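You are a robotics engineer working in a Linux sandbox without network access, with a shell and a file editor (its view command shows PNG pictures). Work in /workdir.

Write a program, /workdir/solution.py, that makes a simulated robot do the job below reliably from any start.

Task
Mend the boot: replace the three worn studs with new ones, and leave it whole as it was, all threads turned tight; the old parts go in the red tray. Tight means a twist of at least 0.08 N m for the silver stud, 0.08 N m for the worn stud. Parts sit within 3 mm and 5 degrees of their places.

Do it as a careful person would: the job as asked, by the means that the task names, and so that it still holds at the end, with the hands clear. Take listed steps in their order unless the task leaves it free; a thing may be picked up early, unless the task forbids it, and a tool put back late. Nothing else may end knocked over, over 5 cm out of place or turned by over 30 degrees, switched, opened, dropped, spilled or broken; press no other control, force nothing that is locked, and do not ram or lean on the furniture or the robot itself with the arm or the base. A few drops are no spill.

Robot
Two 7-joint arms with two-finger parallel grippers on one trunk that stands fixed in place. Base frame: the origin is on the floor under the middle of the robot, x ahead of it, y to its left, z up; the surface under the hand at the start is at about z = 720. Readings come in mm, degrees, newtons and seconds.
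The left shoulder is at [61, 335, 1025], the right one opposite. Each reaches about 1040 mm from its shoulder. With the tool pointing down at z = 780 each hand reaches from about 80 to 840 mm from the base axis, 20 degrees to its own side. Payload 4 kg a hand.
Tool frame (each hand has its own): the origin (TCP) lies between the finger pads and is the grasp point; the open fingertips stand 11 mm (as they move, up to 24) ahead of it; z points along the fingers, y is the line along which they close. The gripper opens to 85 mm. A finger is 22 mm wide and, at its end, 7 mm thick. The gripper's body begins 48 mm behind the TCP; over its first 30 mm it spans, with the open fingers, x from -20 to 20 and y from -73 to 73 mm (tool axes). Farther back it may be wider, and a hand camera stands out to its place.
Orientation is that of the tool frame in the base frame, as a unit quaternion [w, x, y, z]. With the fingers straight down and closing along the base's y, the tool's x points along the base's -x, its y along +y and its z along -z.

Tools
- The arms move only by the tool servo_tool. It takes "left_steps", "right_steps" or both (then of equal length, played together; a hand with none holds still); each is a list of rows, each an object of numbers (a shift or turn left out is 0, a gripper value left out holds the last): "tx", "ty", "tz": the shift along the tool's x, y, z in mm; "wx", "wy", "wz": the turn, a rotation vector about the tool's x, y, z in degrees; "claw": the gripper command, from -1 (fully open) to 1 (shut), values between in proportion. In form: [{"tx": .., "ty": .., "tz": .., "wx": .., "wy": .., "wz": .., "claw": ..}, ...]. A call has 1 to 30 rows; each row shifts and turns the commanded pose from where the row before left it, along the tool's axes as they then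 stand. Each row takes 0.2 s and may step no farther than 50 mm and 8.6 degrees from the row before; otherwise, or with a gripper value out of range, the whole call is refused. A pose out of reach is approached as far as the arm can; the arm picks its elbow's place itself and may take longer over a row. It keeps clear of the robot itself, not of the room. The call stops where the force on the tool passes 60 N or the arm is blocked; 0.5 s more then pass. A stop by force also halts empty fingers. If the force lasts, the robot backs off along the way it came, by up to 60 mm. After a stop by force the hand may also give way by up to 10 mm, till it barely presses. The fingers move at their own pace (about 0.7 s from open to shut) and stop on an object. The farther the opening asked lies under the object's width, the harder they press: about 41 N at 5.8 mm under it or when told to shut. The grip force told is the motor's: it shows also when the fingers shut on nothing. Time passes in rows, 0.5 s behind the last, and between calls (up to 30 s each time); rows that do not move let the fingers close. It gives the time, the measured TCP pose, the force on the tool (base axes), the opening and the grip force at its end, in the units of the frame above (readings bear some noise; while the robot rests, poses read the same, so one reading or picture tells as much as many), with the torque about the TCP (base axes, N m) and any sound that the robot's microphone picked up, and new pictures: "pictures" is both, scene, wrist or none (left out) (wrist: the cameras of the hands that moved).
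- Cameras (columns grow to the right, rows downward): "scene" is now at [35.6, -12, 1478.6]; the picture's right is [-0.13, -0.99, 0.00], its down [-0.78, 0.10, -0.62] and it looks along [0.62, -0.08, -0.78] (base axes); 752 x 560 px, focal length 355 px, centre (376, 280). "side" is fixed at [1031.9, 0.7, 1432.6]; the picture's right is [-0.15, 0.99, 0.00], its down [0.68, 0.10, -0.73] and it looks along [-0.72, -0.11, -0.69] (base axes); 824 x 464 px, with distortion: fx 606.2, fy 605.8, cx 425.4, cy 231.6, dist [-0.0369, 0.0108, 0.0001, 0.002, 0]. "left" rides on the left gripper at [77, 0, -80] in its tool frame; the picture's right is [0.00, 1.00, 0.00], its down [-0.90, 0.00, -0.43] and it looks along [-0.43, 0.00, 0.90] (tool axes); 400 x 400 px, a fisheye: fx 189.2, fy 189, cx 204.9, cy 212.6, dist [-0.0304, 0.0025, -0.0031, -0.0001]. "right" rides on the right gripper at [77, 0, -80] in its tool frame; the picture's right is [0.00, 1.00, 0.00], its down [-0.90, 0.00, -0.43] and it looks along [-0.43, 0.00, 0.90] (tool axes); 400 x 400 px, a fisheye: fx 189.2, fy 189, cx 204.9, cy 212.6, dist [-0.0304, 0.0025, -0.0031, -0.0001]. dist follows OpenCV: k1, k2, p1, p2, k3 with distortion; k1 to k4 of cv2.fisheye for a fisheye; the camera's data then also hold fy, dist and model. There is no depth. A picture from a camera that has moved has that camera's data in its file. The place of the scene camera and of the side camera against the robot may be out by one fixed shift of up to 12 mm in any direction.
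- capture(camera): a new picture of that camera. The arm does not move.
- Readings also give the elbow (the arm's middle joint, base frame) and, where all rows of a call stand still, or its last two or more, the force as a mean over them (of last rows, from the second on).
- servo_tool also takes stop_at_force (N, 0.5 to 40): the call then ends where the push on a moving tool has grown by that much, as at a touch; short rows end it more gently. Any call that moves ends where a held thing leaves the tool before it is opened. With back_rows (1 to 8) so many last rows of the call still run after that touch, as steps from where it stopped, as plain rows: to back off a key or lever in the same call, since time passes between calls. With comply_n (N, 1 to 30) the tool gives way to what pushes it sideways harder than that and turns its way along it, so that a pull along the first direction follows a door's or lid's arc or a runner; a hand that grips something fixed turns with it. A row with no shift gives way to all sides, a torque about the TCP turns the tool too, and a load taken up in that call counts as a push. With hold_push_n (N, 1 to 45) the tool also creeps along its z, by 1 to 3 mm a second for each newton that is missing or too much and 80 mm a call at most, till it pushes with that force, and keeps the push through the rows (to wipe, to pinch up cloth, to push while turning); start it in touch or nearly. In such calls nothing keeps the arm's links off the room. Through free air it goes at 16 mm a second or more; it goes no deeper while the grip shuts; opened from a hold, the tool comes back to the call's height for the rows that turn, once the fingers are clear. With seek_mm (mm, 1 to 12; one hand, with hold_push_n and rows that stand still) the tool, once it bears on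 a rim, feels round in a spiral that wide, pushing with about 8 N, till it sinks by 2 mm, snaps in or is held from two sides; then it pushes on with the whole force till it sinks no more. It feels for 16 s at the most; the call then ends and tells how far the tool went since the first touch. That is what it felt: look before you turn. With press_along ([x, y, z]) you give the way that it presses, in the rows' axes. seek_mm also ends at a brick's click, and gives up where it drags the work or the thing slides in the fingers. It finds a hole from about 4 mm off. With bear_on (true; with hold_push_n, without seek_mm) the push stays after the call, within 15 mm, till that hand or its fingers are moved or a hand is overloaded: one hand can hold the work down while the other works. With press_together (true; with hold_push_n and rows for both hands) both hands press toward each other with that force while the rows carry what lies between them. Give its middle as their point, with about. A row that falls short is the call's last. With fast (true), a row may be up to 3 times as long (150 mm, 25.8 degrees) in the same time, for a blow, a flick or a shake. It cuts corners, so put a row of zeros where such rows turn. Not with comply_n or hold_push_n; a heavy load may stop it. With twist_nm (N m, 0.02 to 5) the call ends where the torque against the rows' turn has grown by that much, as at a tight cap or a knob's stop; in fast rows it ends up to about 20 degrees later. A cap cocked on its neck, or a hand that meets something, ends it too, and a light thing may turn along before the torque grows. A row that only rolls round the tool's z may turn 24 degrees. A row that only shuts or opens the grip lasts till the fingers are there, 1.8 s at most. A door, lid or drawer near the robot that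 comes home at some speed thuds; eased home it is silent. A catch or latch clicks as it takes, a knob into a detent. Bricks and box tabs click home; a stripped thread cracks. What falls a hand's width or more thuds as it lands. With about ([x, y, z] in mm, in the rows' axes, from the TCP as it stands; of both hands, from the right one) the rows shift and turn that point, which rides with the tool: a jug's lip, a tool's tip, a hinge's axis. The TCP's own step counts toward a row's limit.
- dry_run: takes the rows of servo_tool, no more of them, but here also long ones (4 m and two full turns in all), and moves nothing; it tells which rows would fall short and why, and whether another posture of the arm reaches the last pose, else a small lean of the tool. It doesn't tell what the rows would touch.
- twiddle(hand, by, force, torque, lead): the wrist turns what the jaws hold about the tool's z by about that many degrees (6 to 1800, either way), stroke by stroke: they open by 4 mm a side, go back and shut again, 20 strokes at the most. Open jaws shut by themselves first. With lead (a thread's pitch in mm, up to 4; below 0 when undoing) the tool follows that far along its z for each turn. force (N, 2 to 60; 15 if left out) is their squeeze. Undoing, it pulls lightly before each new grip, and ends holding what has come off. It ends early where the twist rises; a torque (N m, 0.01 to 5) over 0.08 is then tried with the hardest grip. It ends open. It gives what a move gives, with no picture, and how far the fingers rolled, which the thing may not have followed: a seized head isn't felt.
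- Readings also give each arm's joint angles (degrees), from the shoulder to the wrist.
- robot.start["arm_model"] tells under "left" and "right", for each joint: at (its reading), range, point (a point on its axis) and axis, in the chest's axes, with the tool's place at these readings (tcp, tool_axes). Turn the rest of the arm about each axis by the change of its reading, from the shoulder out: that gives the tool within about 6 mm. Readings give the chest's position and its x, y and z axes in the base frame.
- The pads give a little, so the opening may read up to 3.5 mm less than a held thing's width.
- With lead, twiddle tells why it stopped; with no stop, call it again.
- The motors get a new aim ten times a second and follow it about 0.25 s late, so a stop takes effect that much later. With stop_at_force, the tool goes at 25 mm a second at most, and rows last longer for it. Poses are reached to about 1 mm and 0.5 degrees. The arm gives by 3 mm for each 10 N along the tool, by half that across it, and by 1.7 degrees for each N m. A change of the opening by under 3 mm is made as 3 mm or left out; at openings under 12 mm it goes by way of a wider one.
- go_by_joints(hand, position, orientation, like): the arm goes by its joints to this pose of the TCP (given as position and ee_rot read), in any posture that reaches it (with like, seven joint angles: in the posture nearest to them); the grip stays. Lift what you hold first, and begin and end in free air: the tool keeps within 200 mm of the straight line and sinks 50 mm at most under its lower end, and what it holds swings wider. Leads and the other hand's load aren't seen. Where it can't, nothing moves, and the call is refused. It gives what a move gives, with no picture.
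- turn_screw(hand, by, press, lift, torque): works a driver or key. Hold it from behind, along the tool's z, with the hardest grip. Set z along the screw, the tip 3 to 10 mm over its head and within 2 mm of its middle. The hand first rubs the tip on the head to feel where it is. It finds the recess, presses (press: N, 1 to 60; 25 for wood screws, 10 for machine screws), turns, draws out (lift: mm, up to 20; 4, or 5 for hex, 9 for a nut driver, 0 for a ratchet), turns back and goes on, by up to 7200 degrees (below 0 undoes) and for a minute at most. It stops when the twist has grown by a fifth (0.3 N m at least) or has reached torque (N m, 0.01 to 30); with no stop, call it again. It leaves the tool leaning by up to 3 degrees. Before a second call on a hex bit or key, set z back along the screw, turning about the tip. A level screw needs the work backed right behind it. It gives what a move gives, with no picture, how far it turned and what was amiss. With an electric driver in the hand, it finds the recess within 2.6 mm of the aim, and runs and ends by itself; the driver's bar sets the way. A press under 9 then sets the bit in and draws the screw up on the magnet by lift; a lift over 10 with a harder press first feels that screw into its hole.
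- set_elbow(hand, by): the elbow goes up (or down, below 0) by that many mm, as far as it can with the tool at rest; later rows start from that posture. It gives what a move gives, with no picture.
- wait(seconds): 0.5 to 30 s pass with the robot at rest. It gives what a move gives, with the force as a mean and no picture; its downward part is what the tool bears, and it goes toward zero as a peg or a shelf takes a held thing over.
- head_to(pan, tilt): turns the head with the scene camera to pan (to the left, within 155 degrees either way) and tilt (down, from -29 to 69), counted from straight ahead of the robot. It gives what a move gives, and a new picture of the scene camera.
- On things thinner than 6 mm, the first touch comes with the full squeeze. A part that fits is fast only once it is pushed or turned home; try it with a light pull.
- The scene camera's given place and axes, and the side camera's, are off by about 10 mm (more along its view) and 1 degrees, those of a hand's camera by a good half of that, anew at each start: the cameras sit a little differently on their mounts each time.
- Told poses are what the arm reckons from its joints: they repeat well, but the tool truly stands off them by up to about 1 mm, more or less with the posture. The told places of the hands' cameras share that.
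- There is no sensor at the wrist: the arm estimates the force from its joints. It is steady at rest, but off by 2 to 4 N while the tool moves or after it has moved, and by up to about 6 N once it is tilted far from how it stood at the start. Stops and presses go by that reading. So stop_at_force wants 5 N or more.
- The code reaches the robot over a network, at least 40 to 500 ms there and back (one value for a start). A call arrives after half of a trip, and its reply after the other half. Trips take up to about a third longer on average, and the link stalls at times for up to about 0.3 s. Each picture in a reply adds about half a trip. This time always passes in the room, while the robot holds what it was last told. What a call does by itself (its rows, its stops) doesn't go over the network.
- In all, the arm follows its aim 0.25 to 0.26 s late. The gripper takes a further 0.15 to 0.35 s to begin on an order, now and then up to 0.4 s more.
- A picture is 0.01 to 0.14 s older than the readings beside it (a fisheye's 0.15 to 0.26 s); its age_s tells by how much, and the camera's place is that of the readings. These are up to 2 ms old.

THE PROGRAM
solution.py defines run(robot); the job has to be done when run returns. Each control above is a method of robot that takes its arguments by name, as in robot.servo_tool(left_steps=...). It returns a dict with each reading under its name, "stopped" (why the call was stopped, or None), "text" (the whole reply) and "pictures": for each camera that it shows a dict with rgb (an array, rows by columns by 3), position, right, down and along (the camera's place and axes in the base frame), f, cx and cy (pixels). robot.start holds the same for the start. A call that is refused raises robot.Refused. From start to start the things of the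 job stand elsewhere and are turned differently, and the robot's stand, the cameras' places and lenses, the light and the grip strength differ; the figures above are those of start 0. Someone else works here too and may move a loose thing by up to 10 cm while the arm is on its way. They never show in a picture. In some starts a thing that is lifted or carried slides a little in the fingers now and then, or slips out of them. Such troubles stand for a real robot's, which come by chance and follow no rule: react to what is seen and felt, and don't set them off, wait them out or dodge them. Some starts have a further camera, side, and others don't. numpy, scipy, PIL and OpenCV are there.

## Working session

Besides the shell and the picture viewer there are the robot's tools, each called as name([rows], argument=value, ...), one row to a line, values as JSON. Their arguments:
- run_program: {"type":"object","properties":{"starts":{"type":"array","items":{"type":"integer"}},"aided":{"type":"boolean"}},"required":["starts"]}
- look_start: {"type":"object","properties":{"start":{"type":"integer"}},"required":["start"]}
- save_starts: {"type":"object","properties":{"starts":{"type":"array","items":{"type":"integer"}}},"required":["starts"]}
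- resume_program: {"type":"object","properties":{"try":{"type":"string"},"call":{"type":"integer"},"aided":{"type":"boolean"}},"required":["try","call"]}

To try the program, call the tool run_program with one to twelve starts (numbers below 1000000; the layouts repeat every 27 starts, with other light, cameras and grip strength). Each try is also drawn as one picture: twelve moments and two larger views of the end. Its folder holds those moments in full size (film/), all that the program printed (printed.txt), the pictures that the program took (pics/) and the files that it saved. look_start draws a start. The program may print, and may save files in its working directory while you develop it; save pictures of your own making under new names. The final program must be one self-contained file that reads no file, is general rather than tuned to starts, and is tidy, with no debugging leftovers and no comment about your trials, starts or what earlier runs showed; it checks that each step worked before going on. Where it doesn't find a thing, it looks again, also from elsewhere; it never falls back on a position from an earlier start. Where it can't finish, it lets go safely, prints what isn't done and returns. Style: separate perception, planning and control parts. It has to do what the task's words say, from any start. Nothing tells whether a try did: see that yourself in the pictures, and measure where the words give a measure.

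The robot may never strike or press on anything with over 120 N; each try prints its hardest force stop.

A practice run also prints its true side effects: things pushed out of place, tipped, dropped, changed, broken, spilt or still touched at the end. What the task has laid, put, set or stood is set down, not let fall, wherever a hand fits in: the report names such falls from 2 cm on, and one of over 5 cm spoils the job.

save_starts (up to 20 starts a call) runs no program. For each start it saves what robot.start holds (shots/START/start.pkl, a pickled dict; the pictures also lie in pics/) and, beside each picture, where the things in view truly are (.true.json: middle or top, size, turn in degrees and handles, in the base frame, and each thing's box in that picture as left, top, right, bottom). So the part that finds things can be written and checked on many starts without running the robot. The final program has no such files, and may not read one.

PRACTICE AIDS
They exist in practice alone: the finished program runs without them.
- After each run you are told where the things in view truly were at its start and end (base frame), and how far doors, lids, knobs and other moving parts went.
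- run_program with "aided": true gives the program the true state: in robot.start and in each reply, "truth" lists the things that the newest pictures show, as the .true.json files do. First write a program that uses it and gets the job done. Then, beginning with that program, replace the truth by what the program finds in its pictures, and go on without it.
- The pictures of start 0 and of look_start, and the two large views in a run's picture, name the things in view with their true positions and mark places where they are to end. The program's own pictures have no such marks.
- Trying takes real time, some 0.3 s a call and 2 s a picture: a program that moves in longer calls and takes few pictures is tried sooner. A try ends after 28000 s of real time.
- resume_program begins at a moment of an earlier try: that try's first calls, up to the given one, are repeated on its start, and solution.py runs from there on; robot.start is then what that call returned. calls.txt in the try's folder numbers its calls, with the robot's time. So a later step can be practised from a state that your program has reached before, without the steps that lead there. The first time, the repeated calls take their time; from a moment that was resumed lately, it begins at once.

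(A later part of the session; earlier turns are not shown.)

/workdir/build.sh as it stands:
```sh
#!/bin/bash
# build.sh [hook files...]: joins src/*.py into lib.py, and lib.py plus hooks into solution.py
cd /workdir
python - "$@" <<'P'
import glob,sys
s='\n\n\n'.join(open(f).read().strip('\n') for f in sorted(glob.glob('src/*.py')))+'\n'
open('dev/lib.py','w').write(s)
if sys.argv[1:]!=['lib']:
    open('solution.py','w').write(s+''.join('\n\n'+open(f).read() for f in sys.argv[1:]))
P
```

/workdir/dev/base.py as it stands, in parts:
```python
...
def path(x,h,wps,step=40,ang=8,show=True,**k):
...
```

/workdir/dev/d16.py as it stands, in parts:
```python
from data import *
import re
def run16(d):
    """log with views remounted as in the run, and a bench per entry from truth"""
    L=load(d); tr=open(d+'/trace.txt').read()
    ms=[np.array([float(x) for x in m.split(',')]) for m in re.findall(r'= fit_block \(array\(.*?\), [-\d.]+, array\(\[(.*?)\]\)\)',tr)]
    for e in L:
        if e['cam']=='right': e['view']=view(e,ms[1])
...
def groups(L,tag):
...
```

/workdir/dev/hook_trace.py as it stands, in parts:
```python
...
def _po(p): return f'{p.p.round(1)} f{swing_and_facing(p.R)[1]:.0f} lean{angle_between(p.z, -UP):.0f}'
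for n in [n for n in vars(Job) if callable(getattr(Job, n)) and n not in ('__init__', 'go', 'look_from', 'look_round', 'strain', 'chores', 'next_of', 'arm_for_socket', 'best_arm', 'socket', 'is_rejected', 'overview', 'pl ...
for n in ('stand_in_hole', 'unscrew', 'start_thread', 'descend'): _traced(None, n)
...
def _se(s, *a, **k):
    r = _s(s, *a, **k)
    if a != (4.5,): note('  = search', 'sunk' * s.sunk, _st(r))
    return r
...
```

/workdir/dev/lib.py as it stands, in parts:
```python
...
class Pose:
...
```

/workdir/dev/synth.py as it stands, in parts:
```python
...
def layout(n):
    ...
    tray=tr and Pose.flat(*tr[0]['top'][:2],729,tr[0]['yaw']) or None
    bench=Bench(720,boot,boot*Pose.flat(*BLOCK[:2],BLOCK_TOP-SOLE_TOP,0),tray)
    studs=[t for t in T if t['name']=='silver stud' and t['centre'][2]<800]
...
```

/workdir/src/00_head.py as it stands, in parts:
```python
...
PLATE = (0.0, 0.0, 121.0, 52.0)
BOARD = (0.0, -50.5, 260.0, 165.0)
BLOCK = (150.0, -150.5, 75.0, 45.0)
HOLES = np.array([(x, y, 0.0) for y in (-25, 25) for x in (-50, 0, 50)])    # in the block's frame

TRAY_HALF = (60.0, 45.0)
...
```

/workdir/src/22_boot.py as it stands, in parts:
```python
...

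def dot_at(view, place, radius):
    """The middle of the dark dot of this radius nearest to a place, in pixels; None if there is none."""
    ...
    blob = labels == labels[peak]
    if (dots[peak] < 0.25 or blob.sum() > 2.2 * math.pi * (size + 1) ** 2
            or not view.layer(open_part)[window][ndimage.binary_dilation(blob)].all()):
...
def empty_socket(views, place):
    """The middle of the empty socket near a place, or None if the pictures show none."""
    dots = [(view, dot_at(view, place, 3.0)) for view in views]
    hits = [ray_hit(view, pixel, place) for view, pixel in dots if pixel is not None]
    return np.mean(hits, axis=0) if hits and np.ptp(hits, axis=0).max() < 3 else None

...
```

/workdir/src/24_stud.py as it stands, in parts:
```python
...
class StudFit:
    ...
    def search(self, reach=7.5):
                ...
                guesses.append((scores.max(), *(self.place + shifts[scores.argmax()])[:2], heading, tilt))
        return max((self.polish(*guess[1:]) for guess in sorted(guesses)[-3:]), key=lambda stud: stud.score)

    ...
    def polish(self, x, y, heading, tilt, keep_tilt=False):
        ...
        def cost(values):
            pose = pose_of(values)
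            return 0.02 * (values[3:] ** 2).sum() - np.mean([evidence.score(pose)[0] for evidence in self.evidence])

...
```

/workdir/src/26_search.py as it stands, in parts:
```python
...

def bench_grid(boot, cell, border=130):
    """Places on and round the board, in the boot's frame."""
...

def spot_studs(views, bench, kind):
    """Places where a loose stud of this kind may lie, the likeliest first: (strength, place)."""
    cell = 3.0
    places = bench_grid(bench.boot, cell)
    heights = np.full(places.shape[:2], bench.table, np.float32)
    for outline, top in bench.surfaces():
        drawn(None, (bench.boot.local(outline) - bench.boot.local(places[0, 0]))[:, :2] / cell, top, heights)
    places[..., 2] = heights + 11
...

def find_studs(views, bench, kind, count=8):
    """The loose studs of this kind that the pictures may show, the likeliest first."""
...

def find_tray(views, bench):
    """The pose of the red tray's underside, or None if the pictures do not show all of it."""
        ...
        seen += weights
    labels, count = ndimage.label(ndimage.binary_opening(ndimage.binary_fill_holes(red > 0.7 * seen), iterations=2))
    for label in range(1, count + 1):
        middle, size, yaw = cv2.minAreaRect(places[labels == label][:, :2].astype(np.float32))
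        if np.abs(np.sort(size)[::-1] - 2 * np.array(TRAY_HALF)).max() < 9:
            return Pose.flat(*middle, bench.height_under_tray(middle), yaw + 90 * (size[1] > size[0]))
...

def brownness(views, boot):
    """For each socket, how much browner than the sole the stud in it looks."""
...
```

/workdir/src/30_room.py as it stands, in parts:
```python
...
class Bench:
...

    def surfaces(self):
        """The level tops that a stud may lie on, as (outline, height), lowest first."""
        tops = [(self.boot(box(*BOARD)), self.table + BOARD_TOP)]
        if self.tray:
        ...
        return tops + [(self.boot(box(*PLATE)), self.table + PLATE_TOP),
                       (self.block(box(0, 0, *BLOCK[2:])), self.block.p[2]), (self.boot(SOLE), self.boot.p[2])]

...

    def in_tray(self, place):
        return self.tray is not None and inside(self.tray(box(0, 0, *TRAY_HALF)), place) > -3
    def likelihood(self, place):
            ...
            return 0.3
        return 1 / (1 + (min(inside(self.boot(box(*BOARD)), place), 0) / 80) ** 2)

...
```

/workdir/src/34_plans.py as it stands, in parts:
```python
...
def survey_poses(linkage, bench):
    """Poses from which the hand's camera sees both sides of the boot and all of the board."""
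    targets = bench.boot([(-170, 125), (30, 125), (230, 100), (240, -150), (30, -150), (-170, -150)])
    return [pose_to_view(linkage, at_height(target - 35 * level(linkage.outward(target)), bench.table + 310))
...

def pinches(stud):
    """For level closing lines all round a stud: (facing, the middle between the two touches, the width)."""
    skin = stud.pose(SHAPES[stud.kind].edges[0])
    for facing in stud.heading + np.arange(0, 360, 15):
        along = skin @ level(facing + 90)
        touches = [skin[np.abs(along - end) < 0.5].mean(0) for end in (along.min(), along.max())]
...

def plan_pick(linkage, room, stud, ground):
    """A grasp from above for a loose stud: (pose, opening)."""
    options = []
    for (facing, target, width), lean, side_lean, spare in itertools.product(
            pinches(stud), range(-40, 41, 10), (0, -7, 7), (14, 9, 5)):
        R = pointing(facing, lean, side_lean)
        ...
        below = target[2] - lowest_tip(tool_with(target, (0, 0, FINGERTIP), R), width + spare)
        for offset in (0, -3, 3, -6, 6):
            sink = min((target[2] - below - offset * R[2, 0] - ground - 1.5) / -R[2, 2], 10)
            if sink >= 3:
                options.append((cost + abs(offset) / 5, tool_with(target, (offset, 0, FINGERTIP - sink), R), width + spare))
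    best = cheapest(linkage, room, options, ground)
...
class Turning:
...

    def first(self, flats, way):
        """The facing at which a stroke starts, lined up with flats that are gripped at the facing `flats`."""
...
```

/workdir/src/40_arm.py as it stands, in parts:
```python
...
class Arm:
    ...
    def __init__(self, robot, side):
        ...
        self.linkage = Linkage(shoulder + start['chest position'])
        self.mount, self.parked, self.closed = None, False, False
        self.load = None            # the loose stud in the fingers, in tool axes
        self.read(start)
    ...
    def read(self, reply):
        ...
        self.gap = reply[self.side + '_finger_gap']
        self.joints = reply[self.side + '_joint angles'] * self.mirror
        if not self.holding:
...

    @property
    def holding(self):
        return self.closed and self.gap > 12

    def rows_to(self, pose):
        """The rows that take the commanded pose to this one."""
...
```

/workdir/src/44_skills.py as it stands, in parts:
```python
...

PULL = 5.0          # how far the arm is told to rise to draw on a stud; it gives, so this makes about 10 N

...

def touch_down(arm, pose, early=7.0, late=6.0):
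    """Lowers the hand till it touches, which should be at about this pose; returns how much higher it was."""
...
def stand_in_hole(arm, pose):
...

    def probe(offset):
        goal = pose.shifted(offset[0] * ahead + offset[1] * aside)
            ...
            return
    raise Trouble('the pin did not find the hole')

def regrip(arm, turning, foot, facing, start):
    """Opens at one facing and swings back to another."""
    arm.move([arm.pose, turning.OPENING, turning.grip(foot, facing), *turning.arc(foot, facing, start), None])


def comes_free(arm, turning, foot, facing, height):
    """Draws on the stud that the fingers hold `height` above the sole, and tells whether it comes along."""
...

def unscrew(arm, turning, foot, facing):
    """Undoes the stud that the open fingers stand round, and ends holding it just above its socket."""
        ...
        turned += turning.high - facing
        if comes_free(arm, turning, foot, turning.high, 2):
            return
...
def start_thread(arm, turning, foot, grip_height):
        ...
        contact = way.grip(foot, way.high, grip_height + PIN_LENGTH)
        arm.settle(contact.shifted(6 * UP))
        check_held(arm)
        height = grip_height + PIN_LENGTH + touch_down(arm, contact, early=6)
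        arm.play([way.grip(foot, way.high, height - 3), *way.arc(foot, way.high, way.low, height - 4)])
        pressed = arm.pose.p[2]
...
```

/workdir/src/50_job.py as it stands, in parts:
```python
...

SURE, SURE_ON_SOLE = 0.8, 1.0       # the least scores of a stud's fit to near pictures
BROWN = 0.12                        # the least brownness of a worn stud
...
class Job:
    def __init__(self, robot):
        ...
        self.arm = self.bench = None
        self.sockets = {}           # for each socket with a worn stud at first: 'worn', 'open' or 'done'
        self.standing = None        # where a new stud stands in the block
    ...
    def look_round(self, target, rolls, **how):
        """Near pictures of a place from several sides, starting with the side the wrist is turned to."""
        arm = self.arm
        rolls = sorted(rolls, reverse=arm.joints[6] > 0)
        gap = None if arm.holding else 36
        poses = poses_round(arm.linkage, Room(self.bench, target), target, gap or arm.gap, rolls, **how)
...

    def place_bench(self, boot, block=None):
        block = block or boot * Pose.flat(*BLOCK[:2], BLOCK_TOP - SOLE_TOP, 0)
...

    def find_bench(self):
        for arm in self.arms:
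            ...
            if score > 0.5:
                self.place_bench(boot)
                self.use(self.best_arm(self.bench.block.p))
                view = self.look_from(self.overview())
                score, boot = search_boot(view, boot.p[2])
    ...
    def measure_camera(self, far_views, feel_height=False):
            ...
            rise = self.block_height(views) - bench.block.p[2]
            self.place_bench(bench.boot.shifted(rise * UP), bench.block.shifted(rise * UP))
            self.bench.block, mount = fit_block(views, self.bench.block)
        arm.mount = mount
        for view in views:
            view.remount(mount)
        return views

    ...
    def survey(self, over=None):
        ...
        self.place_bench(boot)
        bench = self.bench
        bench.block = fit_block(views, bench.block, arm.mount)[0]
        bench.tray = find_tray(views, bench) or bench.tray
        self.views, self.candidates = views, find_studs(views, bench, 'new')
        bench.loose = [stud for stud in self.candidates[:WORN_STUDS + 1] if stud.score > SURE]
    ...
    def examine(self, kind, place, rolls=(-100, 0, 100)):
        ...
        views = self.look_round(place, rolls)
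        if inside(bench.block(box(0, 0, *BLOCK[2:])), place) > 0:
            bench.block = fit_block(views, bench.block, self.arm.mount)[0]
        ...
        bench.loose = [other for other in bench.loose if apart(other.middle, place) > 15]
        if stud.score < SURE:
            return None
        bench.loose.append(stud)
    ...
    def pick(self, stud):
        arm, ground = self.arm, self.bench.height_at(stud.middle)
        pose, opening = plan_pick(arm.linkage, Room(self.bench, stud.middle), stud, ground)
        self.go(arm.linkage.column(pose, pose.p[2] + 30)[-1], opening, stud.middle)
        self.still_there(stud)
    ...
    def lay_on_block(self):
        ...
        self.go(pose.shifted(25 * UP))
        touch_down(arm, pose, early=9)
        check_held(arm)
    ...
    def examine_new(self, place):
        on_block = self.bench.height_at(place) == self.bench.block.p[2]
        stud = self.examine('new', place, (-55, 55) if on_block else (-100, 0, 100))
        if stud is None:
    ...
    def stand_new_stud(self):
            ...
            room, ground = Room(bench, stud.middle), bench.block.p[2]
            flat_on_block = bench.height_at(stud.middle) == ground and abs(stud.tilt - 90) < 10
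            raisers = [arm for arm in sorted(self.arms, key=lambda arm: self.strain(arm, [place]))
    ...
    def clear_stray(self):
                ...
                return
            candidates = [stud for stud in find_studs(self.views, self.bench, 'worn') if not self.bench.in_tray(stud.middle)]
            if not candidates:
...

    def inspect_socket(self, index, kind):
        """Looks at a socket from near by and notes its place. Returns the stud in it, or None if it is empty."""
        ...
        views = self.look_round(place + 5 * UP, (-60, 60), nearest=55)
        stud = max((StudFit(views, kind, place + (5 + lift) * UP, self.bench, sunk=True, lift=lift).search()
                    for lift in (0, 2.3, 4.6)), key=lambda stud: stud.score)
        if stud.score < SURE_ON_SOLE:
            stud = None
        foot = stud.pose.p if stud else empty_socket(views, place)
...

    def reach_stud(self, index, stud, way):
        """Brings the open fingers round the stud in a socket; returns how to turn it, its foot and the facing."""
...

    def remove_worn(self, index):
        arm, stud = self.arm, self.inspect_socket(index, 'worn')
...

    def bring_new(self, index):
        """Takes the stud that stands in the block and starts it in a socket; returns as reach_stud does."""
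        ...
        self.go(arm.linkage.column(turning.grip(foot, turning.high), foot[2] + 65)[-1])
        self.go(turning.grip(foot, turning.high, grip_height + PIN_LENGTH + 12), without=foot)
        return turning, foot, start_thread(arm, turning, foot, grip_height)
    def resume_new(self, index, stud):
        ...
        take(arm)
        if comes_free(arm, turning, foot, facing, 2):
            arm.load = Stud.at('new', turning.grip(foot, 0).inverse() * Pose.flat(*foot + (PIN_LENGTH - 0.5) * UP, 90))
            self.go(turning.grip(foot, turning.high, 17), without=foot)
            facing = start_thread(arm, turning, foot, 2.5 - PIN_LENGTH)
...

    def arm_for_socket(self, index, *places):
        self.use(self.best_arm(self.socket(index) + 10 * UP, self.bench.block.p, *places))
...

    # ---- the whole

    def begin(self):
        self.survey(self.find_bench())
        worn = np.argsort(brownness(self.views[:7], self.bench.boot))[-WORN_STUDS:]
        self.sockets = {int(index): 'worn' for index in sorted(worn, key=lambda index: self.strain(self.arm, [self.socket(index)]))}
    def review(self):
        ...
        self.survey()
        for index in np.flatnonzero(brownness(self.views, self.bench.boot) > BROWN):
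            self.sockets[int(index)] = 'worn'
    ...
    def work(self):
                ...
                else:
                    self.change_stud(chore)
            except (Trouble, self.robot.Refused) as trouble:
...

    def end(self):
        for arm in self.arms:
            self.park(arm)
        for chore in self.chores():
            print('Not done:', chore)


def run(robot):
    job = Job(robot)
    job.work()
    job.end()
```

View /workdir/m1.png

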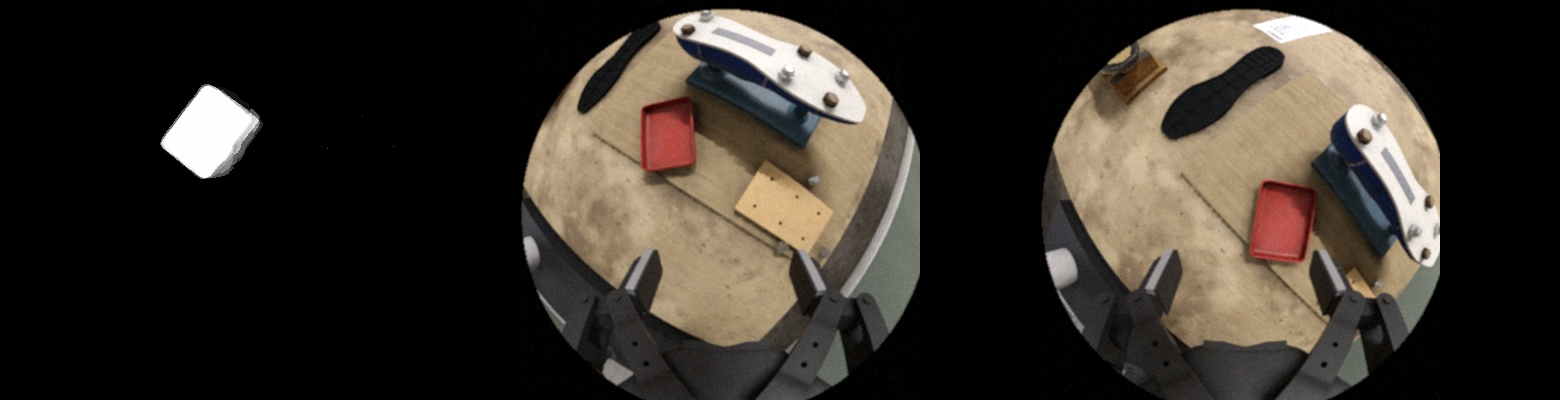

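```bash
cd /workdir && cat > dev/ed.py <<'P'
def sub(f,a,b,n=1):
    f='/workdir/src/'+f if not f.startswith('/') else f
    s=open(f).read(); assert s.count(a)>=1,(f,a); assert n==0 or s.count(a)==1,('many',f,a); open(f,'w').write(s.replace(a,b))
def between(f,a,b,new):
    f='/workdir/src/'+f if not f.startswith('/') else f
    s=open(f).read(); i=s.index(a); j=s.index(b,i) if b else len(s); open(f,'w').write(s[:i]+new+s[j:])
P
python - <<'P'
import sys; sys.path.insert(0,'dev')
from ed import *
sub('00_head.py',"""BOARD = (0.0, -50.5, 260.0, 165.0)
BLOCK = (150.0, -150.5, 75.0, 45.0)
HOLES = np.array([(x, y, 0.0) for y in (-25, 25) for x in (-50, 0, 50)])    # in the block's frame
""","""BLOCK_FROM_BOOT = (150.0, -150.5)         # about; the boot's stand is loose on the board

# In the block's frame.
BLOCK = (0.0, 0.0, 75.0, 45.0)
BOARD = (-150.0, 100.0, 260.0, 165.0)
HOLES = np.array([(x, y, 0.0) for y in (-25, 25) for x in (-50, 0, 50)])
""")
R='30_room.py'
sub(R,"tops = [(self.boot(box(*BOARD)), self.table + BOARD_TOP)]","tops = [(self.board, self.table + BOARD_TOP)]")
sub(R,"self.block(box(0, 0, *BLOCK[2:]))","self.block(box(*BLOCK))")
sub(R,"inside(self.boot(box(*BOARD)),","inside(self.board,",0)
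sub(R,"""    def surfaces(self):""","""    @property
    def board(self):
        return self.block(box(*BOARD))

    def surfaces(self):""")
sub(R,"""    def in_tray(self, place):""","""    def on_block(self, place):
        return inside(self.block(box(*BLOCK)), place) >= 0

    def in_tray(self, place):""")
S='26_search.py'
between(S,"def bench_grid","def spot_studs",'''def bench_grid(bench, cell, border=130):
    """Places on and round the board, in rows and columns along the block's axes."""
    x, y, half_x, half_y = BOARD
    return bench.block(grid(np.arange(x - half_x - border, x + half_x + border, cell),
                            np.arange(y - half_y - border, y + half_y + border, cell)))


''')
sub(S,"bench_grid(bench.boot, cell)","bench_grid(bench, cell)",0)
sub(S,"(bench.boot.local(outline) - bench.boot.local(places[0, 0]))","(bench.block.local(outline) - bench.block.local(places[0, 0]))")
sub(S,"red > 0.7 * seen","red > 0.8 * seen")
sub(S,"""        if np.abs(np.sort(size)[::-1] - 2 * np.array(TRAY_HALF)).max() < 9:""","""        excess = np.sort(size)[::-1] - 2 * np.array(TRAY_HALF)
        if -9 < excess.min() and excess.max() < 18:""")
between(S,"def find_studs","def find_tray",'''def find_studs(views, bench, kind, white, count=8):
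    """The loose studs of this kind that the pictures may show, the likeliest first."""
    found = []
    for strength, place in spot_studs(views, bench, kind)[:count]:
        clear = [view for view in views if past_boot(view, bench.boot, place + at_height(ring(10, 6), 0)).all()]
        if clear and strength > 0.02:
            nearest = sorted(clear, key=lambda view: view.pixel_size(place))[:3]
            stud = StudFit(nearest, kind, place, bench).search(4.5)
            if stud.score > 0.5 and kind_by_colour(nearest, stud, white) == kind:
                found.append((strength * min(stud.score, 1.2), stud))
    return [stud for _, stud in sorted(found, key=lambda pair: -pair[0])]


def sole_white(views, boot):
    """The blueness that white has in this camera's pictures."""
    bare = boot(np.vstack([grid(np.arange(50, 80, 5), np.arange(-12, 13, 6)).reshape(-1, 2),
                           grid(np.arange(-130, -85, 5), [-3, 3]).reshape(-1, 2)]))
    return np.median(np.concatenate([view.sample(view.layer(blueness), bare)[view.shows(bare)] for view in views]))


def stud_blueness(views, stud):
    """How blue the bluest part of a stud looks."""
    values = []
    for view in views:
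        points = stud.middle + np.vstack([ring(radius) for radius in (2, 3.5, 5, 6)]) @ view.camera.R[:, :2].T
        lit = view.sample(view.layer(not_black), points) > 0.5
        values.append(np.percentile(view.sample(view.layer(blueness), points[lit] if lit.sum() > 10 else points), 80))
    return max(values)


def kind_by_colour(views, stud, white):
    return 'new' if stud_blueness(views, stud) > white - 0.16 else 'worn'


''')
between(S,"def brownness",None,'''def brownness(views, boot, white):
    """For each socket, how much browner than the sole the stud in it looks."""
    total = weight = 0
    studs = boot(SOCKETS)[:, None] + at_height(ring(3.5, 8), 11)
    for view in views:
        weights = view.shows(studs).all(1) / view.pixel_size(studs[:, 0]) ** 2
        total += weights * (white - view.sample(view.layer(blueness), studs).mean(1))
        weight += weights
    return total / (weight + 1e-6)
''')
T='24_stud.py'
sub(T,"""        return max((self.polish(*guess[1:]) for guess in sorted(guesses)[-3:]), key=lambda stud: stud.score)""","""        return max((self.polish(*guess[1:]) for guess in sorted(guesses)[-3:]), key=lambda stud: stud.score)""")
sub(T,"""            return 0.02 * (values[3:] ** 2).sum() - np.mean([evidence.score(pose)[0] for evidence in self.evidence])""",
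"""            straying = 0.02 * (values[3:] ** 2).sum() + max(length(values[:2]) - 4, 0)
            return straying - np.mean([evidence.score(pose)[0] for evidence in self.evidence])""")
Q='34_plans.py'
sub(Q,"bench.boot([(-170, 125), (30, 125), (230, 100), (240, -150), (30, -150), (-170, -150)])","bench.block([(-320, 275), (-120, 275), (80, 250), (90, 0), (-120, 0), (-320, 0)])")
sub(Q,'''def pinches(stud):
    """For level closing lines all round a stud: (facing, the middle between the two touches, the width)."""''','''def pinches(stud, facings):
    """For each facing of the hand: (facing, the middle between the fingers' touches on the stud, its width)."""''')
sub(Q,"for facing in stud.heading + np.arange(0, 360, 15):\n        along","for facing in facings:\n        along")
sub(Q,'''def plan_pick(linkage, room, stud, ground):
    """A grasp from above for a loose stud: (pose, opening)."""
    options = []
''','''def plan_pick(linkage, bench, stud):
    """A grasp from above for a loose stud: (pose, opening)."""
    room, ground = Room(bench, stud.middle), bench.height_at(stud.middle)
    facings = np.r_[stud.heading + np.arange(0, 360, 15), bench.block.yaw + np.arange(0, 360, 90)]
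    options = []
''')
sub(Q,"pinches(stud), range","pinches(stud, facings), range")
sub(Q,"for offset in (0, -3, 3, -6, 6):","for offset in (0, -3, 3, -5.5, 5.5, -8, 8):")
sub(Q,"cost + abs(offset) / 5, tool_with","cost + (offset / 5) ** 2, tool_with")
K='44_skills.py'
between(K,"def comes_free","def unscrew",'''def comes_free(arm, turning, foot, facing):
    """Draws on the stud that the fingers hold at the sole; if it comes along, lifts it clear of its socket."""
    grip = turning.grip(foot, facing)
    arm.play([grip.shifted(PULL * UP), None, None])
    if arm.pose.p[2] - grip.p[2] > 0.6 * PULL and not arm.feel(grip.shifted((PULL + 10) * UP), force=9, step=2):
        arm.play([None])
        check_held(arm)
        if arm.pose.p[2] - grip.p[2] > PULL + 6 and arm.force[2] > -6:
            return True
    check_held(arm)
    arm.play([grip])
    return False


''')
sub(K,"if comes_free(arm, turning, foot, turning.high, 2):","if comes_free(arm, turning, foot, turning.high):")
sub(K,"arm.move([arm.pose, turning.OPENING,","arm.move([arm.pose, turning.OPENING,")
sub(K,"""        arm.settle(contact.shifted(6 * UP))
        check_held(arm)
        height = grip_height + PIN_LENGTH + touch_down(arm, contact, early=6)
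""","""        arm.settle(contact.shifted(SLIDE * UP))
        check_held(arm)
        height = grip_height + PIN_LENGTH + touch_down(arm, contact)
""")
sub(K,"PULL = 5.0 ","SLIDE = 11.0        # how far a stud may have slid down in the fingers\nPULL = 5.0 ")
sub(K,"def touch_down(arm, pose, early=7.0, late=6.0):","def touch_down(arm, pose, early=SLIDE, late=6.0):")
between(K,"    def probe(offset):","    raise Trouble('the pin did not",'''    def probe(offset, above):
        goal = pose.shifted(offset[0] * ahead + offset[1] * aside)
        arm.move([arm.aim.shifted(max(goal.p[2] + above - arm.aim.p[2], 0) * UP), goal.shifted(above * UP), None])
        arm.settle(goal.shifted(above * UP))
        check_held(arm)
        return touch_down(arm, goal, early=above, late=9)

    flat = probe((7, 0), 8)
    for offset in ((0, 0), *ring(1.6, 6)[[0, 3, 1, 4, 2, 5]], *ring(3.0, 10)[[0, 5, 1, 6, 9, 4]]):
        if probe(offset, flat + 4) < flat - 1.5:
            let_go(arm, RAISE_OPENING)
            return
''')
A='40_arm.py'
sub(A,"""        self.joints = reply""","""        self.force = np.array(reply[self.side + '_ft_force'])
        self.joints = reply""")
sub(A,"""        self.mount, self.parked, self.closed = None, False, False
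""","""        self.parked = self.closed = False
        self.mount = self.white = None      # the camera's error on its mount, and how it shows white
""")
J='50_job.py'
between(J,"    def place_bench","    def find_bench",'''    def place_bench(self, boot):
        block = boot * Pose.flat(*BLOCK_FROM_BOOT, BLOCK_TOP - SOLE_TOP, 0)
        self.bench = Bench(boot.p[2] - SOLE_TOP, boot, block)

''')
sub(J,"""            self.place_bench(bench.boot.shifted(rise * UP), bench.block.shifted(rise * UP))
            self.bench.block, mount = fit_block(views, self.bench.block)
        arm.mount = mount
        for view in views:
            view.remount(mount)
""","""            bench.table, bench.boot = bench.table + rise, bench.boot.shifted(rise * UP)
            bench.block, mount = fit_block(views, bench.block.shifted(rise * UP))
        for view in views:
            view.remount(mount)
        arm.mount, arm.white = mount, sole_white(far_views, bench.boot)
""")
sub(J,"""        self.place_bench(boot)
        bench = self.bench
        bench.block = fit_block""","""        bench = self.bench
        bench.boot = boot
        bench.block = fit_block""")
sub(J,"find_studs(views, bench, 'new')","find_studs(views, bench, 'new', arm.white)")
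sub(J,"if inside(bench.block(box(0, 0, *BLOCK[2:])), place) > 0:","if bench.on_block(place):")
sub(J,"""        if stud.score < SURE:
            return None""","""        if stud.score < SURE or kind_by_colour(views, stud, self.arm.white) != kind:
            return None""")
sub(J,"""        arm, ground = self.arm, self.bench.height_at(stud.middle)
        pose, opening = plan_pick(arm.linkage, Room(self.bench, stud.middle), stud, ground)
""","""        arm = self.arm
        pose, opening = plan_pick(arm.linkage, self.bench, stud)
""")
sub(J,"touch_down(arm, pose, early=9)","touch_down(arm, pose)",0)
sub(J,"""        on_block = self.bench.height_at(place) == self.bench.block.p[2]
        stud = self.examine('new', place, (-55, 55) if on_block else (-100, 0, 100))""","""        stud = self.examine('new', place, (-55, 55) if self.bench.on_block(place) else (-100, 0, 100))""")
sub(J,"bench.height_at(stud.middle) == ground and abs","bench.on_block(stud.middle) and abs")
sub(J,"find_studs(self.views, self.bench, 'worn') if","find_studs(self.views, self.bench, 'worn', self.white) if")
sub(J,"        self.views, self.candidates = views, find","        self.white = arm.white\n        self.views, self.candidates = views, find")
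sub(J,"comes_free(arm, turning, foot, facing, 2)","comes_free(arm, turning, foot, facing)")
sub(J,"grip_height + PIN_LENGTH + 12), without=foot)","grip_height + PIN_LENGTH + SLIDE + 4), without=foot)")
sub(J,"brownness(self.views[:7], self.bench.boot)","brownness(self.views[:7], self.bench.boot, self.white)")
sub(J,"brownness(self.views, self.bench.boot)","brownness(self.views, self.bench.boot, self.white)")
sub(J,"""sunk=True, lift=lift).search()
                    for lift in (0, 2.3, 4.6)), key=lambda stud: stud.score)
        if stud.score < SURE_ON_SOLE:
""","""sunk=True, lift=lift).search(4.5)
                    for lift in (0, 2.3, 4.6)), key=lambda stud: stud.score)
        if stud.score < SURE_ON_SOLE:
""")
sub(J,"SURE, SURE_ON_SOLE = 0.8, 1.0 ","SURE, SURE_ON_SOLE = 0.8, 1.4 ")
P
sed -i 's/BLOCK\[:2\]/BLOCK_FROM_BOOT/g' dev/*.py; ./build.sh lib; cd dev; cat > t_sock.py <<'P'
from d16 import *
from synth import layout
for d in sorted(glob.glob('/workdir/runs/016_start*')):
    n=int(d.split('start')[1]); L=run16(d); bench,_=layout(n%27); res={'worn':[],'new':[],'empty':[]}
    sv=[e['view'] for e in L[:7]]; white=sole_white(sv,bench.boot)
    seen=set()
    for g in groups(L,'inspect_socket'):
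        g=g[:2]; V=[e['view'] for e in g]; mid=np.mean([e['tool'].p for e in g],0)
        S=bench.boot(SOCKETS); order=np.argsort(apart(S,mid))
        for i in order[:2]:
            T=[t for e in g for t in e['truth'] if 'stud' in t['name'] and 'centre' in t and t['centre'][2]>850 and apart(t['centre'],S[i])<8]
            state='empty' if not T else 'worn' if 'worn' in T[0]['name'] else 'new'
            if (i,state) in seen or apart(S[i],mid)>62: continue
            seen.add((i,state)); place=S[i]
            for kind in (['new','worn'] if state=='empty' else [state]):
                st=max((StudFit(V,kind,place+(5+l)*UP,bench,sunk=True,lift=l).search(4.5) for l in (0,4.6)),key=lambda s:s.score)
                res[state].append(f"{st.score:.1f}/{apart(st.middle,place):.0f}/{stud_blueness(V,st)-white:.2f}{'E' if empty_socket(V,place) is not None else ''}")
    print(n,res)
    T=[t for e in L[:7] for t in e['truth'] if t['name']=='silver stud' and t['centre'][2]<800]
    print('    survey',[(int(min(apart(t['centre'],s.middle) for t in T)),round(s.score,1),round(float(stud_blueness(sorted(sv,key=lambda v:v.pixel_size(s.middle))[:3],s)-white),2)) for s in find_studs(sv,bench,'new',white)], brownness(sv,bench.boot,white).round(2))
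P
time python t_sock.py
```

```text
0 {'worn': ['2.5/1/-0.31', '2.4/1/-0.31'], 'new': ['0.7/0/0.05E'], 'empty': ['-0.2/6/-0.00E', '-0.2/6/-0.00E', '-0.1/5/0.00E', '-0.1/5/0.00E']}
    survey [(1, np.float64(1.2), 0.04), (0, np.float64(1.1), 0.03), (0, np.float64(1.1), 0.04)] [ 0.29 -0.   -0.    0.29  0.27  0.01]
3 {'worn': ['2.3/1/-0.31', '2.4/2/-0.31', '2.4/1/-0.29'], 'new': ['0.7/3/0.04', '1.2/4/0.01E'], 'empty': ['0.0/10/0.01E', '-0.1/7/0.01E', '1.2/8/0.00E', '1.1/8/0.00E', '0.3/9/0.01E', '0.3/10/0.01E']}
    survey [(2, np.float64(1.1), 0.02), (1, np.float64(1.2), 0.05), (1, np.float64(1.1), 0.03), (92, np.float64(1.1), 0.8)] [ 0.35 -0.    0.03  0.32  0.3  -0.  ]
55 {'worn': ['2.5/1/-0.31', '2.5/2/-0.30'], 'new': ['0.7/3/0.02', '1.2/4/-0.01'], 'empty': ['-0.2/4/0.00E', '-0.3/4/0.00E', '-0.5/1/0.00E', '-0.1/8/0.00E']}
    survey [(1, np.float64(1.1), 0.04), (1, np.float64(1.1), 0.02), (2, np.float64(1.1), 0.03)] [0.29 0.   0.02 0.29 0.28 0.01]
56 {'worn': ['2.4/1/-0.30', '2.4/1/-0.29'], 'new': ['0.7/2/0.02'], 'empty': ['-0.2/6/-0.00E', '-0.2/5/-0.00E', '-0.1/7/0.00E', '-0.0/7/0.00E']}
    survey [(0, np.float64(1.2), 0.03), (1, np.float64(1.0), -0.08), (1, np.float64(1.1), -0.02)] [ 0.28 -0.02 -0.    0.27  0.27 -0.  ]
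58 {'worn': ['2.6/1/-0.30', '2.5/1/-0.29'], 'new': ['1.3/6/0.01', '0.8/2/0.02'], 'empty': ['-0.2/5/-0.00E', '-0.2/5/-0.00E', '-0.1/7/0.00E', '-0.1/6/0.00E']}
    survey [(1, np.float64(1.3), 0.04), (2, np.float64(1.2), 0.02), (1, np.float64(1.1), 0.03)] [ 0.3  -0.01  0.02  0.3   0.3   0.01]
59 {'worn': ['2.5/2/-0.29', '2.5/3/-0.29'], 'new': ['0.7/6/0.03'], 'empty': ['-0.2/5/-0.00E', '-0.2/4/-0.00E', '-0.1/10/-0.00E', '-0.1/10/-0.00E']}
    survey [(1, np.float64(1.4), 0.03), (4, np.float64(1.2), 0.02), (1, np.float64(0.9), 0.01)] [ 0.28 -0.01 -0.    0.28  0.27  0.  ]
60 {'worn': ['2.3/0/-0.31', '2.5/1/-0.32', '2.4/2/-0.30'], 'new': ['0.6/4/0.02', '1.2/7/0.00'], 'empty': ['0.2/10/0.00E', '0.2/10/0.00E', '1.1/10/-0.01E', '1.0/10/-0.01E', '0.5/10/-0.00E', '0.4/10/-0.01E']}
    survey [(2, np.float64(1.1), 0.02), (0, np.float64(1.1), 0.04), (2, np.float64(1.2), 0.03), (130, np.float64(1.3), 0.38), (134, np.float64(0.5), 0.61)] [0.33 0.01 0.   0.32 0.29 0.02]
69 {'worn': ['2.5/1/-0.32', '2.5/1/-0.32', '2.4/0/-0.28'], 'new': ['1.1/7/0.01', '1.2/1/0.05E'], 'empty': ['0.0/9/-0.00E', '0.0/9/-0.00E', '0.1/10/0.00E', '0.0/10/0.01E']}
    survey [(1, np.float64(1.2), 0.01), (3, np.float64(1.2), 0.04), (1, np.float64(1.1), 0.01)] [ 0.29 -0.   -0.01  0.27  0.27  0.  ]
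7 {'worn': ['2.5/1/-0.34', '2.5/2/-0.33', '2.2/2/-0.33'], 'new': ['0.8/6/-0.00', '1.3/1/0.03E'], 'empty': ['-0.2/5/-0.00E', '-0.2/4/-0.00E', '-0.1/9/0.01E', '-0.1/8/0.01E', '0.3/10/0.00E', '0.2/9/-0.01E']}
    survey [(1, np.float64(1.2), -0.01), (2, np.float64(1.0), 0.03), (1, np.float64(1.1), 0.03)] [0.31 0.01 0.03 0.33 0.31 0.02]
real	1m40.530s
user	1m36.759s
sys	0m3.035s
```

```bash
cd /workdir/dev; cat > t_sock2.py <<'P'
from d16 import *
from synth import layout
ims=[];lab=[]
for d in sorted(glob.glob('/workdir/runs/016_start*'))[:6]:
    n=int(d.split('start')[1]); L=run16(d); bench,_=layout(n%27); seen=set()
    for g in groups(L,'inspect_socket'):
        g=g[:2]; V=[e['view'] for e in g]; mid=np.mean([e['tool'].p for e in g],0)
        S=bench.boot(SOCKETS); order=np.argsort(apart(S,mid))
        for i in order[:2]:
            T=[t for e in g for t in e['truth'] if 'stud' in t['name'] and 'centre' in t and t['centre'][2]>850 and apart(t['centre'],S[i])<8]
            state='empty' if not T else 'worn' if 'worn' in T[0]['name'] else 'new'
            if state in seen or apart(S[i],mid)>62 or state=='worn': continue
            seen.add(state)
            for v in V: ims.append(crop(v,S[i]+3*UP,22,4)); lab.append(f'{n} {state}')
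sheet(ims,8,labels=lab)
P
python t_sock2.py
```

```text
(no output)
```

View /workdir/m1.png

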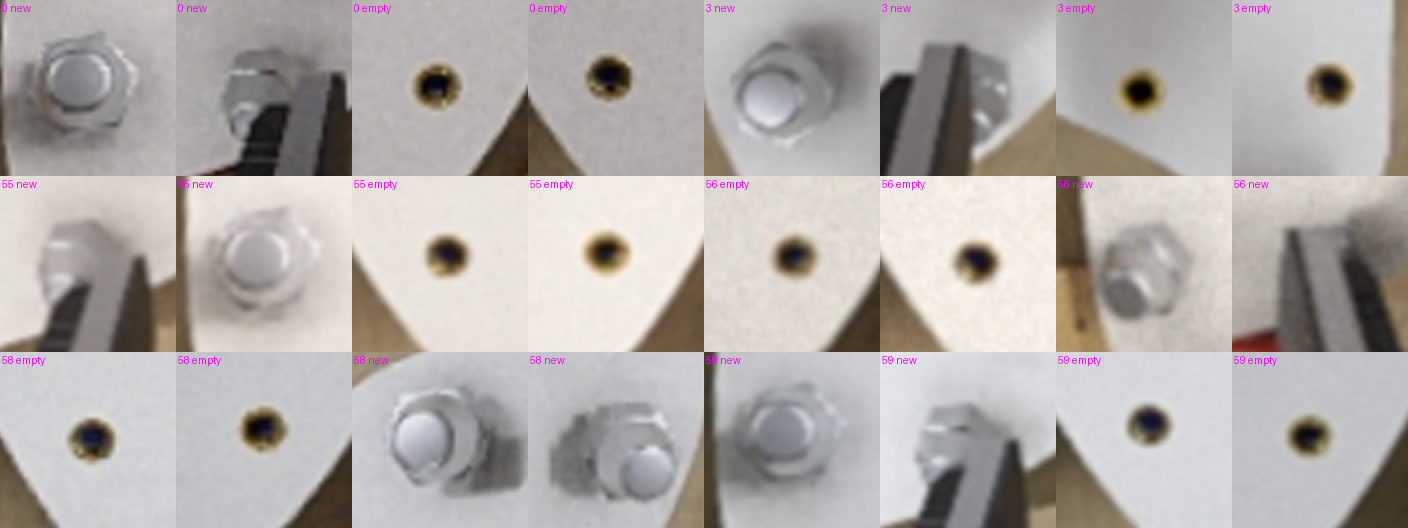

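```bash
cd /workdir && python - <<'P'
import sys; sys.path.insert(0,'dev')
from ed import *
B='22_boot.py'
sub(B,"def dot_at(view, place, radius):","def dot_at(view, place, radius, least=0.25):")
sub(B,"dots[peak] < 0.25 or","dots[peak] < least or")
sub(B,"dot_at(view, place, 3.0)","dot_at(view, place, 3.0, least=0.6)")
sub(B,"if hits and np.ptp(hits","if len(hits) == len(views) and np.ptp(hits")
S='26_search.py'
between(S,"def stud_blueness","def find_tray",'''def kind_by_colour(views, stud, white):
    """'new' for a grey thing, 'worn' for a brown one and None for any other, going by its bluest part."""
    values = []
    for view in views:
        points = stud.middle + np.vstack([ring(radius) for radius in (2, 3.5, 5, 6)]) @ view.camera.R[:, :2].T
        lit = view.sample(view.layer(not_black), points) > 0.5
        values.append(np.percentile(view.sample(view.layer(blueness), points[lit] if lit.sum() > 10 else points), 80))
    blue = max(values) - white
    return 'new' if -0.18 < blue < 0.2 else 'worn' if -0.45 < blue <= -0.18 else None


''')
J='50_job.py'
between(J,"    def inspect_socket","    def reach_stud",'''    def inspect_socket(self, index):
        """Looks at a socket from near by and notes its place. Returns the stud in it, or None if it is empty."""
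        place = self.socket(index)
        views = self.look_round(place + 5 * UP, (-60, 60), nearest=55)

        def fitted(kind, reach):
            return max((StudFit(views, kind, place + (5 + lift) * UP, self.bench, sunk=True, lift=lift).search(reach)
                        for lift in (0, 2.3, 4.6)), key=lambda stud: stud.score)

        stud, foot = None, empty_socket(views, place)
        if foot is None:
            stud = fitted('worn', 4.5)
            foot = stud.pose.p
            if stud.score < SURE_ON_SOLE or kind_by_colour(views, stud, self.arm.white) != 'worn':
                stud, foot = fitted('new', 1.5), place
                if stud.score < 0.4:
                    raise Trouble('neither a stud nor an empty socket is to be seen')
        self.bench.boot = self.bench.boot.shifted(at_height(foot - place, 0))
        return stud

''')
between(J,"    def remove_worn","    def bring_new",'''    def remove_worn(self, index, stud):
        turning, foot, facing = self.reach_stud(index, stud, 1)
        unscrew(self.arm, turning, foot, facing)
        self.arm.load = turning.stud_at_mouth('worn')
        self.sockets[index] = 'open'
        self.strays += 1
        self.put_in_tray()

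''')
sub(J,"arm.load = Stud.at('new', turning.grip(foot, 0).inverse() * Pose.flat(*foot + (PIN_LENGTH - 0.5) * UP, 90))","arm.load = turning.stud_at_mouth('new')")
sub(J,"self.go(turning.grip(foot, turning.high, 17), without=foot)","self.go(turning.grip(foot, turning.high, SLIDE + 6), without=foot)")
sub('34_plans.py','''    def first(self, flats, way):''','''    def stud_at_mouth(self, kind):
        """In tool axes, the stud that is gripped at the sole while it stands at the mouth of its thread."""
        return Stud.at(kind, self.grip(np.zeros(3), 0).inverse() * Pose.flat(0, 0, PIN_LENGTH - 0.5, 90))

    def first(self, flats, way):''')
between(J,"    def arm_for_socket","    # ---- the whole",'''    def advance(self, index):
        """Takes the work on a socket one step on, going by what is seen there."""
        if self.arm.load or self.standing is None and self.sockets[index] != 'started':
            self.stand_new_stud()
        places = [self.socket(index) + 10 * UP, self.bench.block.p]
        if self.sockets[index] == 'worn' and self.bench.tray:
            places.append(self.bench.tray.p)
        self.use(self.best_arm(*places))
        stud = self.inspect_socket(index)
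        if stud and stud.kind == 'worn':
            self.remove_worn(index, stud)
        elif not stud and (self.sockets[index] == 'worn' or self.standing is None):
            self.strays += self.sockets[index] == 'worn'
            self.sockets[index] = 'open'
            raise Trouble('a stud has left its socket')
        else:
            turning, foot, facing = self.resume_new(index, stud) if stud else self.bring_new(index)
            self.arm.load = None
            tighten(self.arm, turning, foot, facing)
            self.arm.rise(self.arm.pose.p[2] + 35)
            self.sockets[index] = 'done'

''')
sub(J,"self.change_stud(chore)","self.advance(chore)")
sub(J,"""SLIDE + 4), without=foot)
""","""SLIDE + 4), without=foot)
        self.sockets[index] = 'started'
""")
sub(J,"'worn', 'open' or 'done'","'worn', 'open', 'started' or 'done'")
between(J,"    def end(self):","def run(robot)",'''    def end(self):
        """Sets down what the hand still holds, takes both arms out of the way and tells what is not done."""
        if self.arm and self.arm.load:
            try:
                self.lay_on_block()
            except (Trouble, self.robot.Refused) as trouble:
                print(f'The last stud could not be set down: {trouble}.')
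                self.arm.back_off()
        for arm in self.arms:
            self.park(arm)
        for chore in self.chores():
            print('Not done:', chore)


''')
sub('/workdir/dev/hook_trace.py',"'arm_for_socket', ","")
sub('/workdir/dev/hook_trace.py',"    if a != (4.5,): note","    if a != (4.5,) or s.sunk: note")
P
sed -i 's/stud_blueness(V,st)-white:.2f}/kind_by_colour(V,st,white)}/; /survey/d' dev/t_sock.py; sed -i 's/{kind_by/{kind_by/' dev/t_sock.py; ./build.sh dev/hook_log.py dev/hook_trace.py; cd dev; python t_sock.py
```

```text
0 {'worn': ['2.5/1/worn', '2.4/1/worn'], 'new': ['0.7/0/new'], 'empty': ['-0.2/6/newE', '-0.2/6/newE', '-0.1/5/newE', '-0.1/5/newE']}
3 {'worn': ['2.3/1/worn', '2.4/2/worn', '2.4/1/worn'], 'new': ['0.7/3/new', '1.2/4/new'], 'empty': ['0.0/10/newE', '-0.1/7/newE', '1.2/8/newE', '1.1/8/newE', '0.3/9/newE', '0.3/10/newE']}
55 {'worn': ['2.5/1/worn', '2.5/2/worn'], 'new': ['0.7/3/new', '1.2/4/new'], 'empty': ['-0.2/4/newE', '-0.3/4/newE', '-0.5/1/newE', '-0.1/8/newE']}
56 {'worn': ['2.4/1/worn', '2.4/1/worn'], 'new': ['0.7/2/new'], 'empty': ['-0.2/6/newE', '-0.2/5/newE', '-0.1/7/newE', '-0.0/7/newE']}
58 {'worn': ['2.6/1/worn', '2.5/1/worn'], 'new': ['1.3/6/new', '0.8/2/new'], 'empty': ['-0.2/5/newE', '-0.2/5/newE', '-0.1/7/newE', '-0.1/6/newE']}
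59 {'worn': ['2.5/2/worn', '2.5/3/worn'], 'new': ['0.7/6/new'], 'empty': ['-0.2/5/newE', '-0.2/4/newE', '-0.1/10/newE', '-0.1/10/newE']}
60 {'worn': ['2.3/0/worn', '2.5/1/worn', '2.4/2/worn'], 'new': ['0.6/4/new', '1.2/7/new'], 'empty': ['0.2/10/newE', '0.2/10/newE', '1.1/10/newE', '1.0/10/newE', '0.5/10/newE', '0.4/10/newE']}
69 {'worn': ['2.5/1/worn', '2.5/1/worn', '2.4/0/worn'], 'new': ['1.1/7/new', '1.2/1/new'], 'empty': ['0.0/9/newE', '0.0/9/newE', '0.1/10/newE', '0.0/10/newE']}
7 {'worn': ['2.5/1/worn', '2.5/2/worn', '2.2/2/worn'], 'new': ['0.8/6/new', '1.3/1/new'], 'empty': ['-0.2/5/newE', '-0.2/4/newE', '-0.1/9/newE', '-0.1/8/newE', '0.3/10/newE', '0.2/9/newE']}
```

```bash
cd /workdir && python - <<'P'
import sys; sys.path.insert(0,'dev')
from ed import *
J='50_job.py'
sub(J,"""                if stud.score < 0.4:
                    raise Trouble('neither a stud nor an empty socket is to be seen')""","""                if stud.score < 0.4 or self.sockets[index] != 'started':
                    raise Trouble('it is not clear what is in the socket')""")
P
./build.sh dev/hook_log.py dev/hook_trace.py; python -c "import solution"; cat > dev/rep.py <<'P'
import glob,sys,re
for f in sorted(glob.glob(f'/workdir/runs/{sys.argv[1]}_start*/trace.txt')):
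    L=open(f).read().split('\n'); t=0; out=[]; prev=''
    for l in L:
        m=re.search(r' t (\d+)\.\d ',l)
        if m: t=m.group(1)
        if l.startswith('!!') and not prev.startswith('!!'): out.append(f'{t}:{l[3:70]}')
        if l.startswith('  = tighten'): out.append(f'{t}:T{float(l.split()[2]):.0f}')
        if 'Traceback' in l: out.append('CRASH')
        prev=l
    print(f.split('/')[3],t,' | '.join(out)[:900])
P
```

```text
(no output)
```

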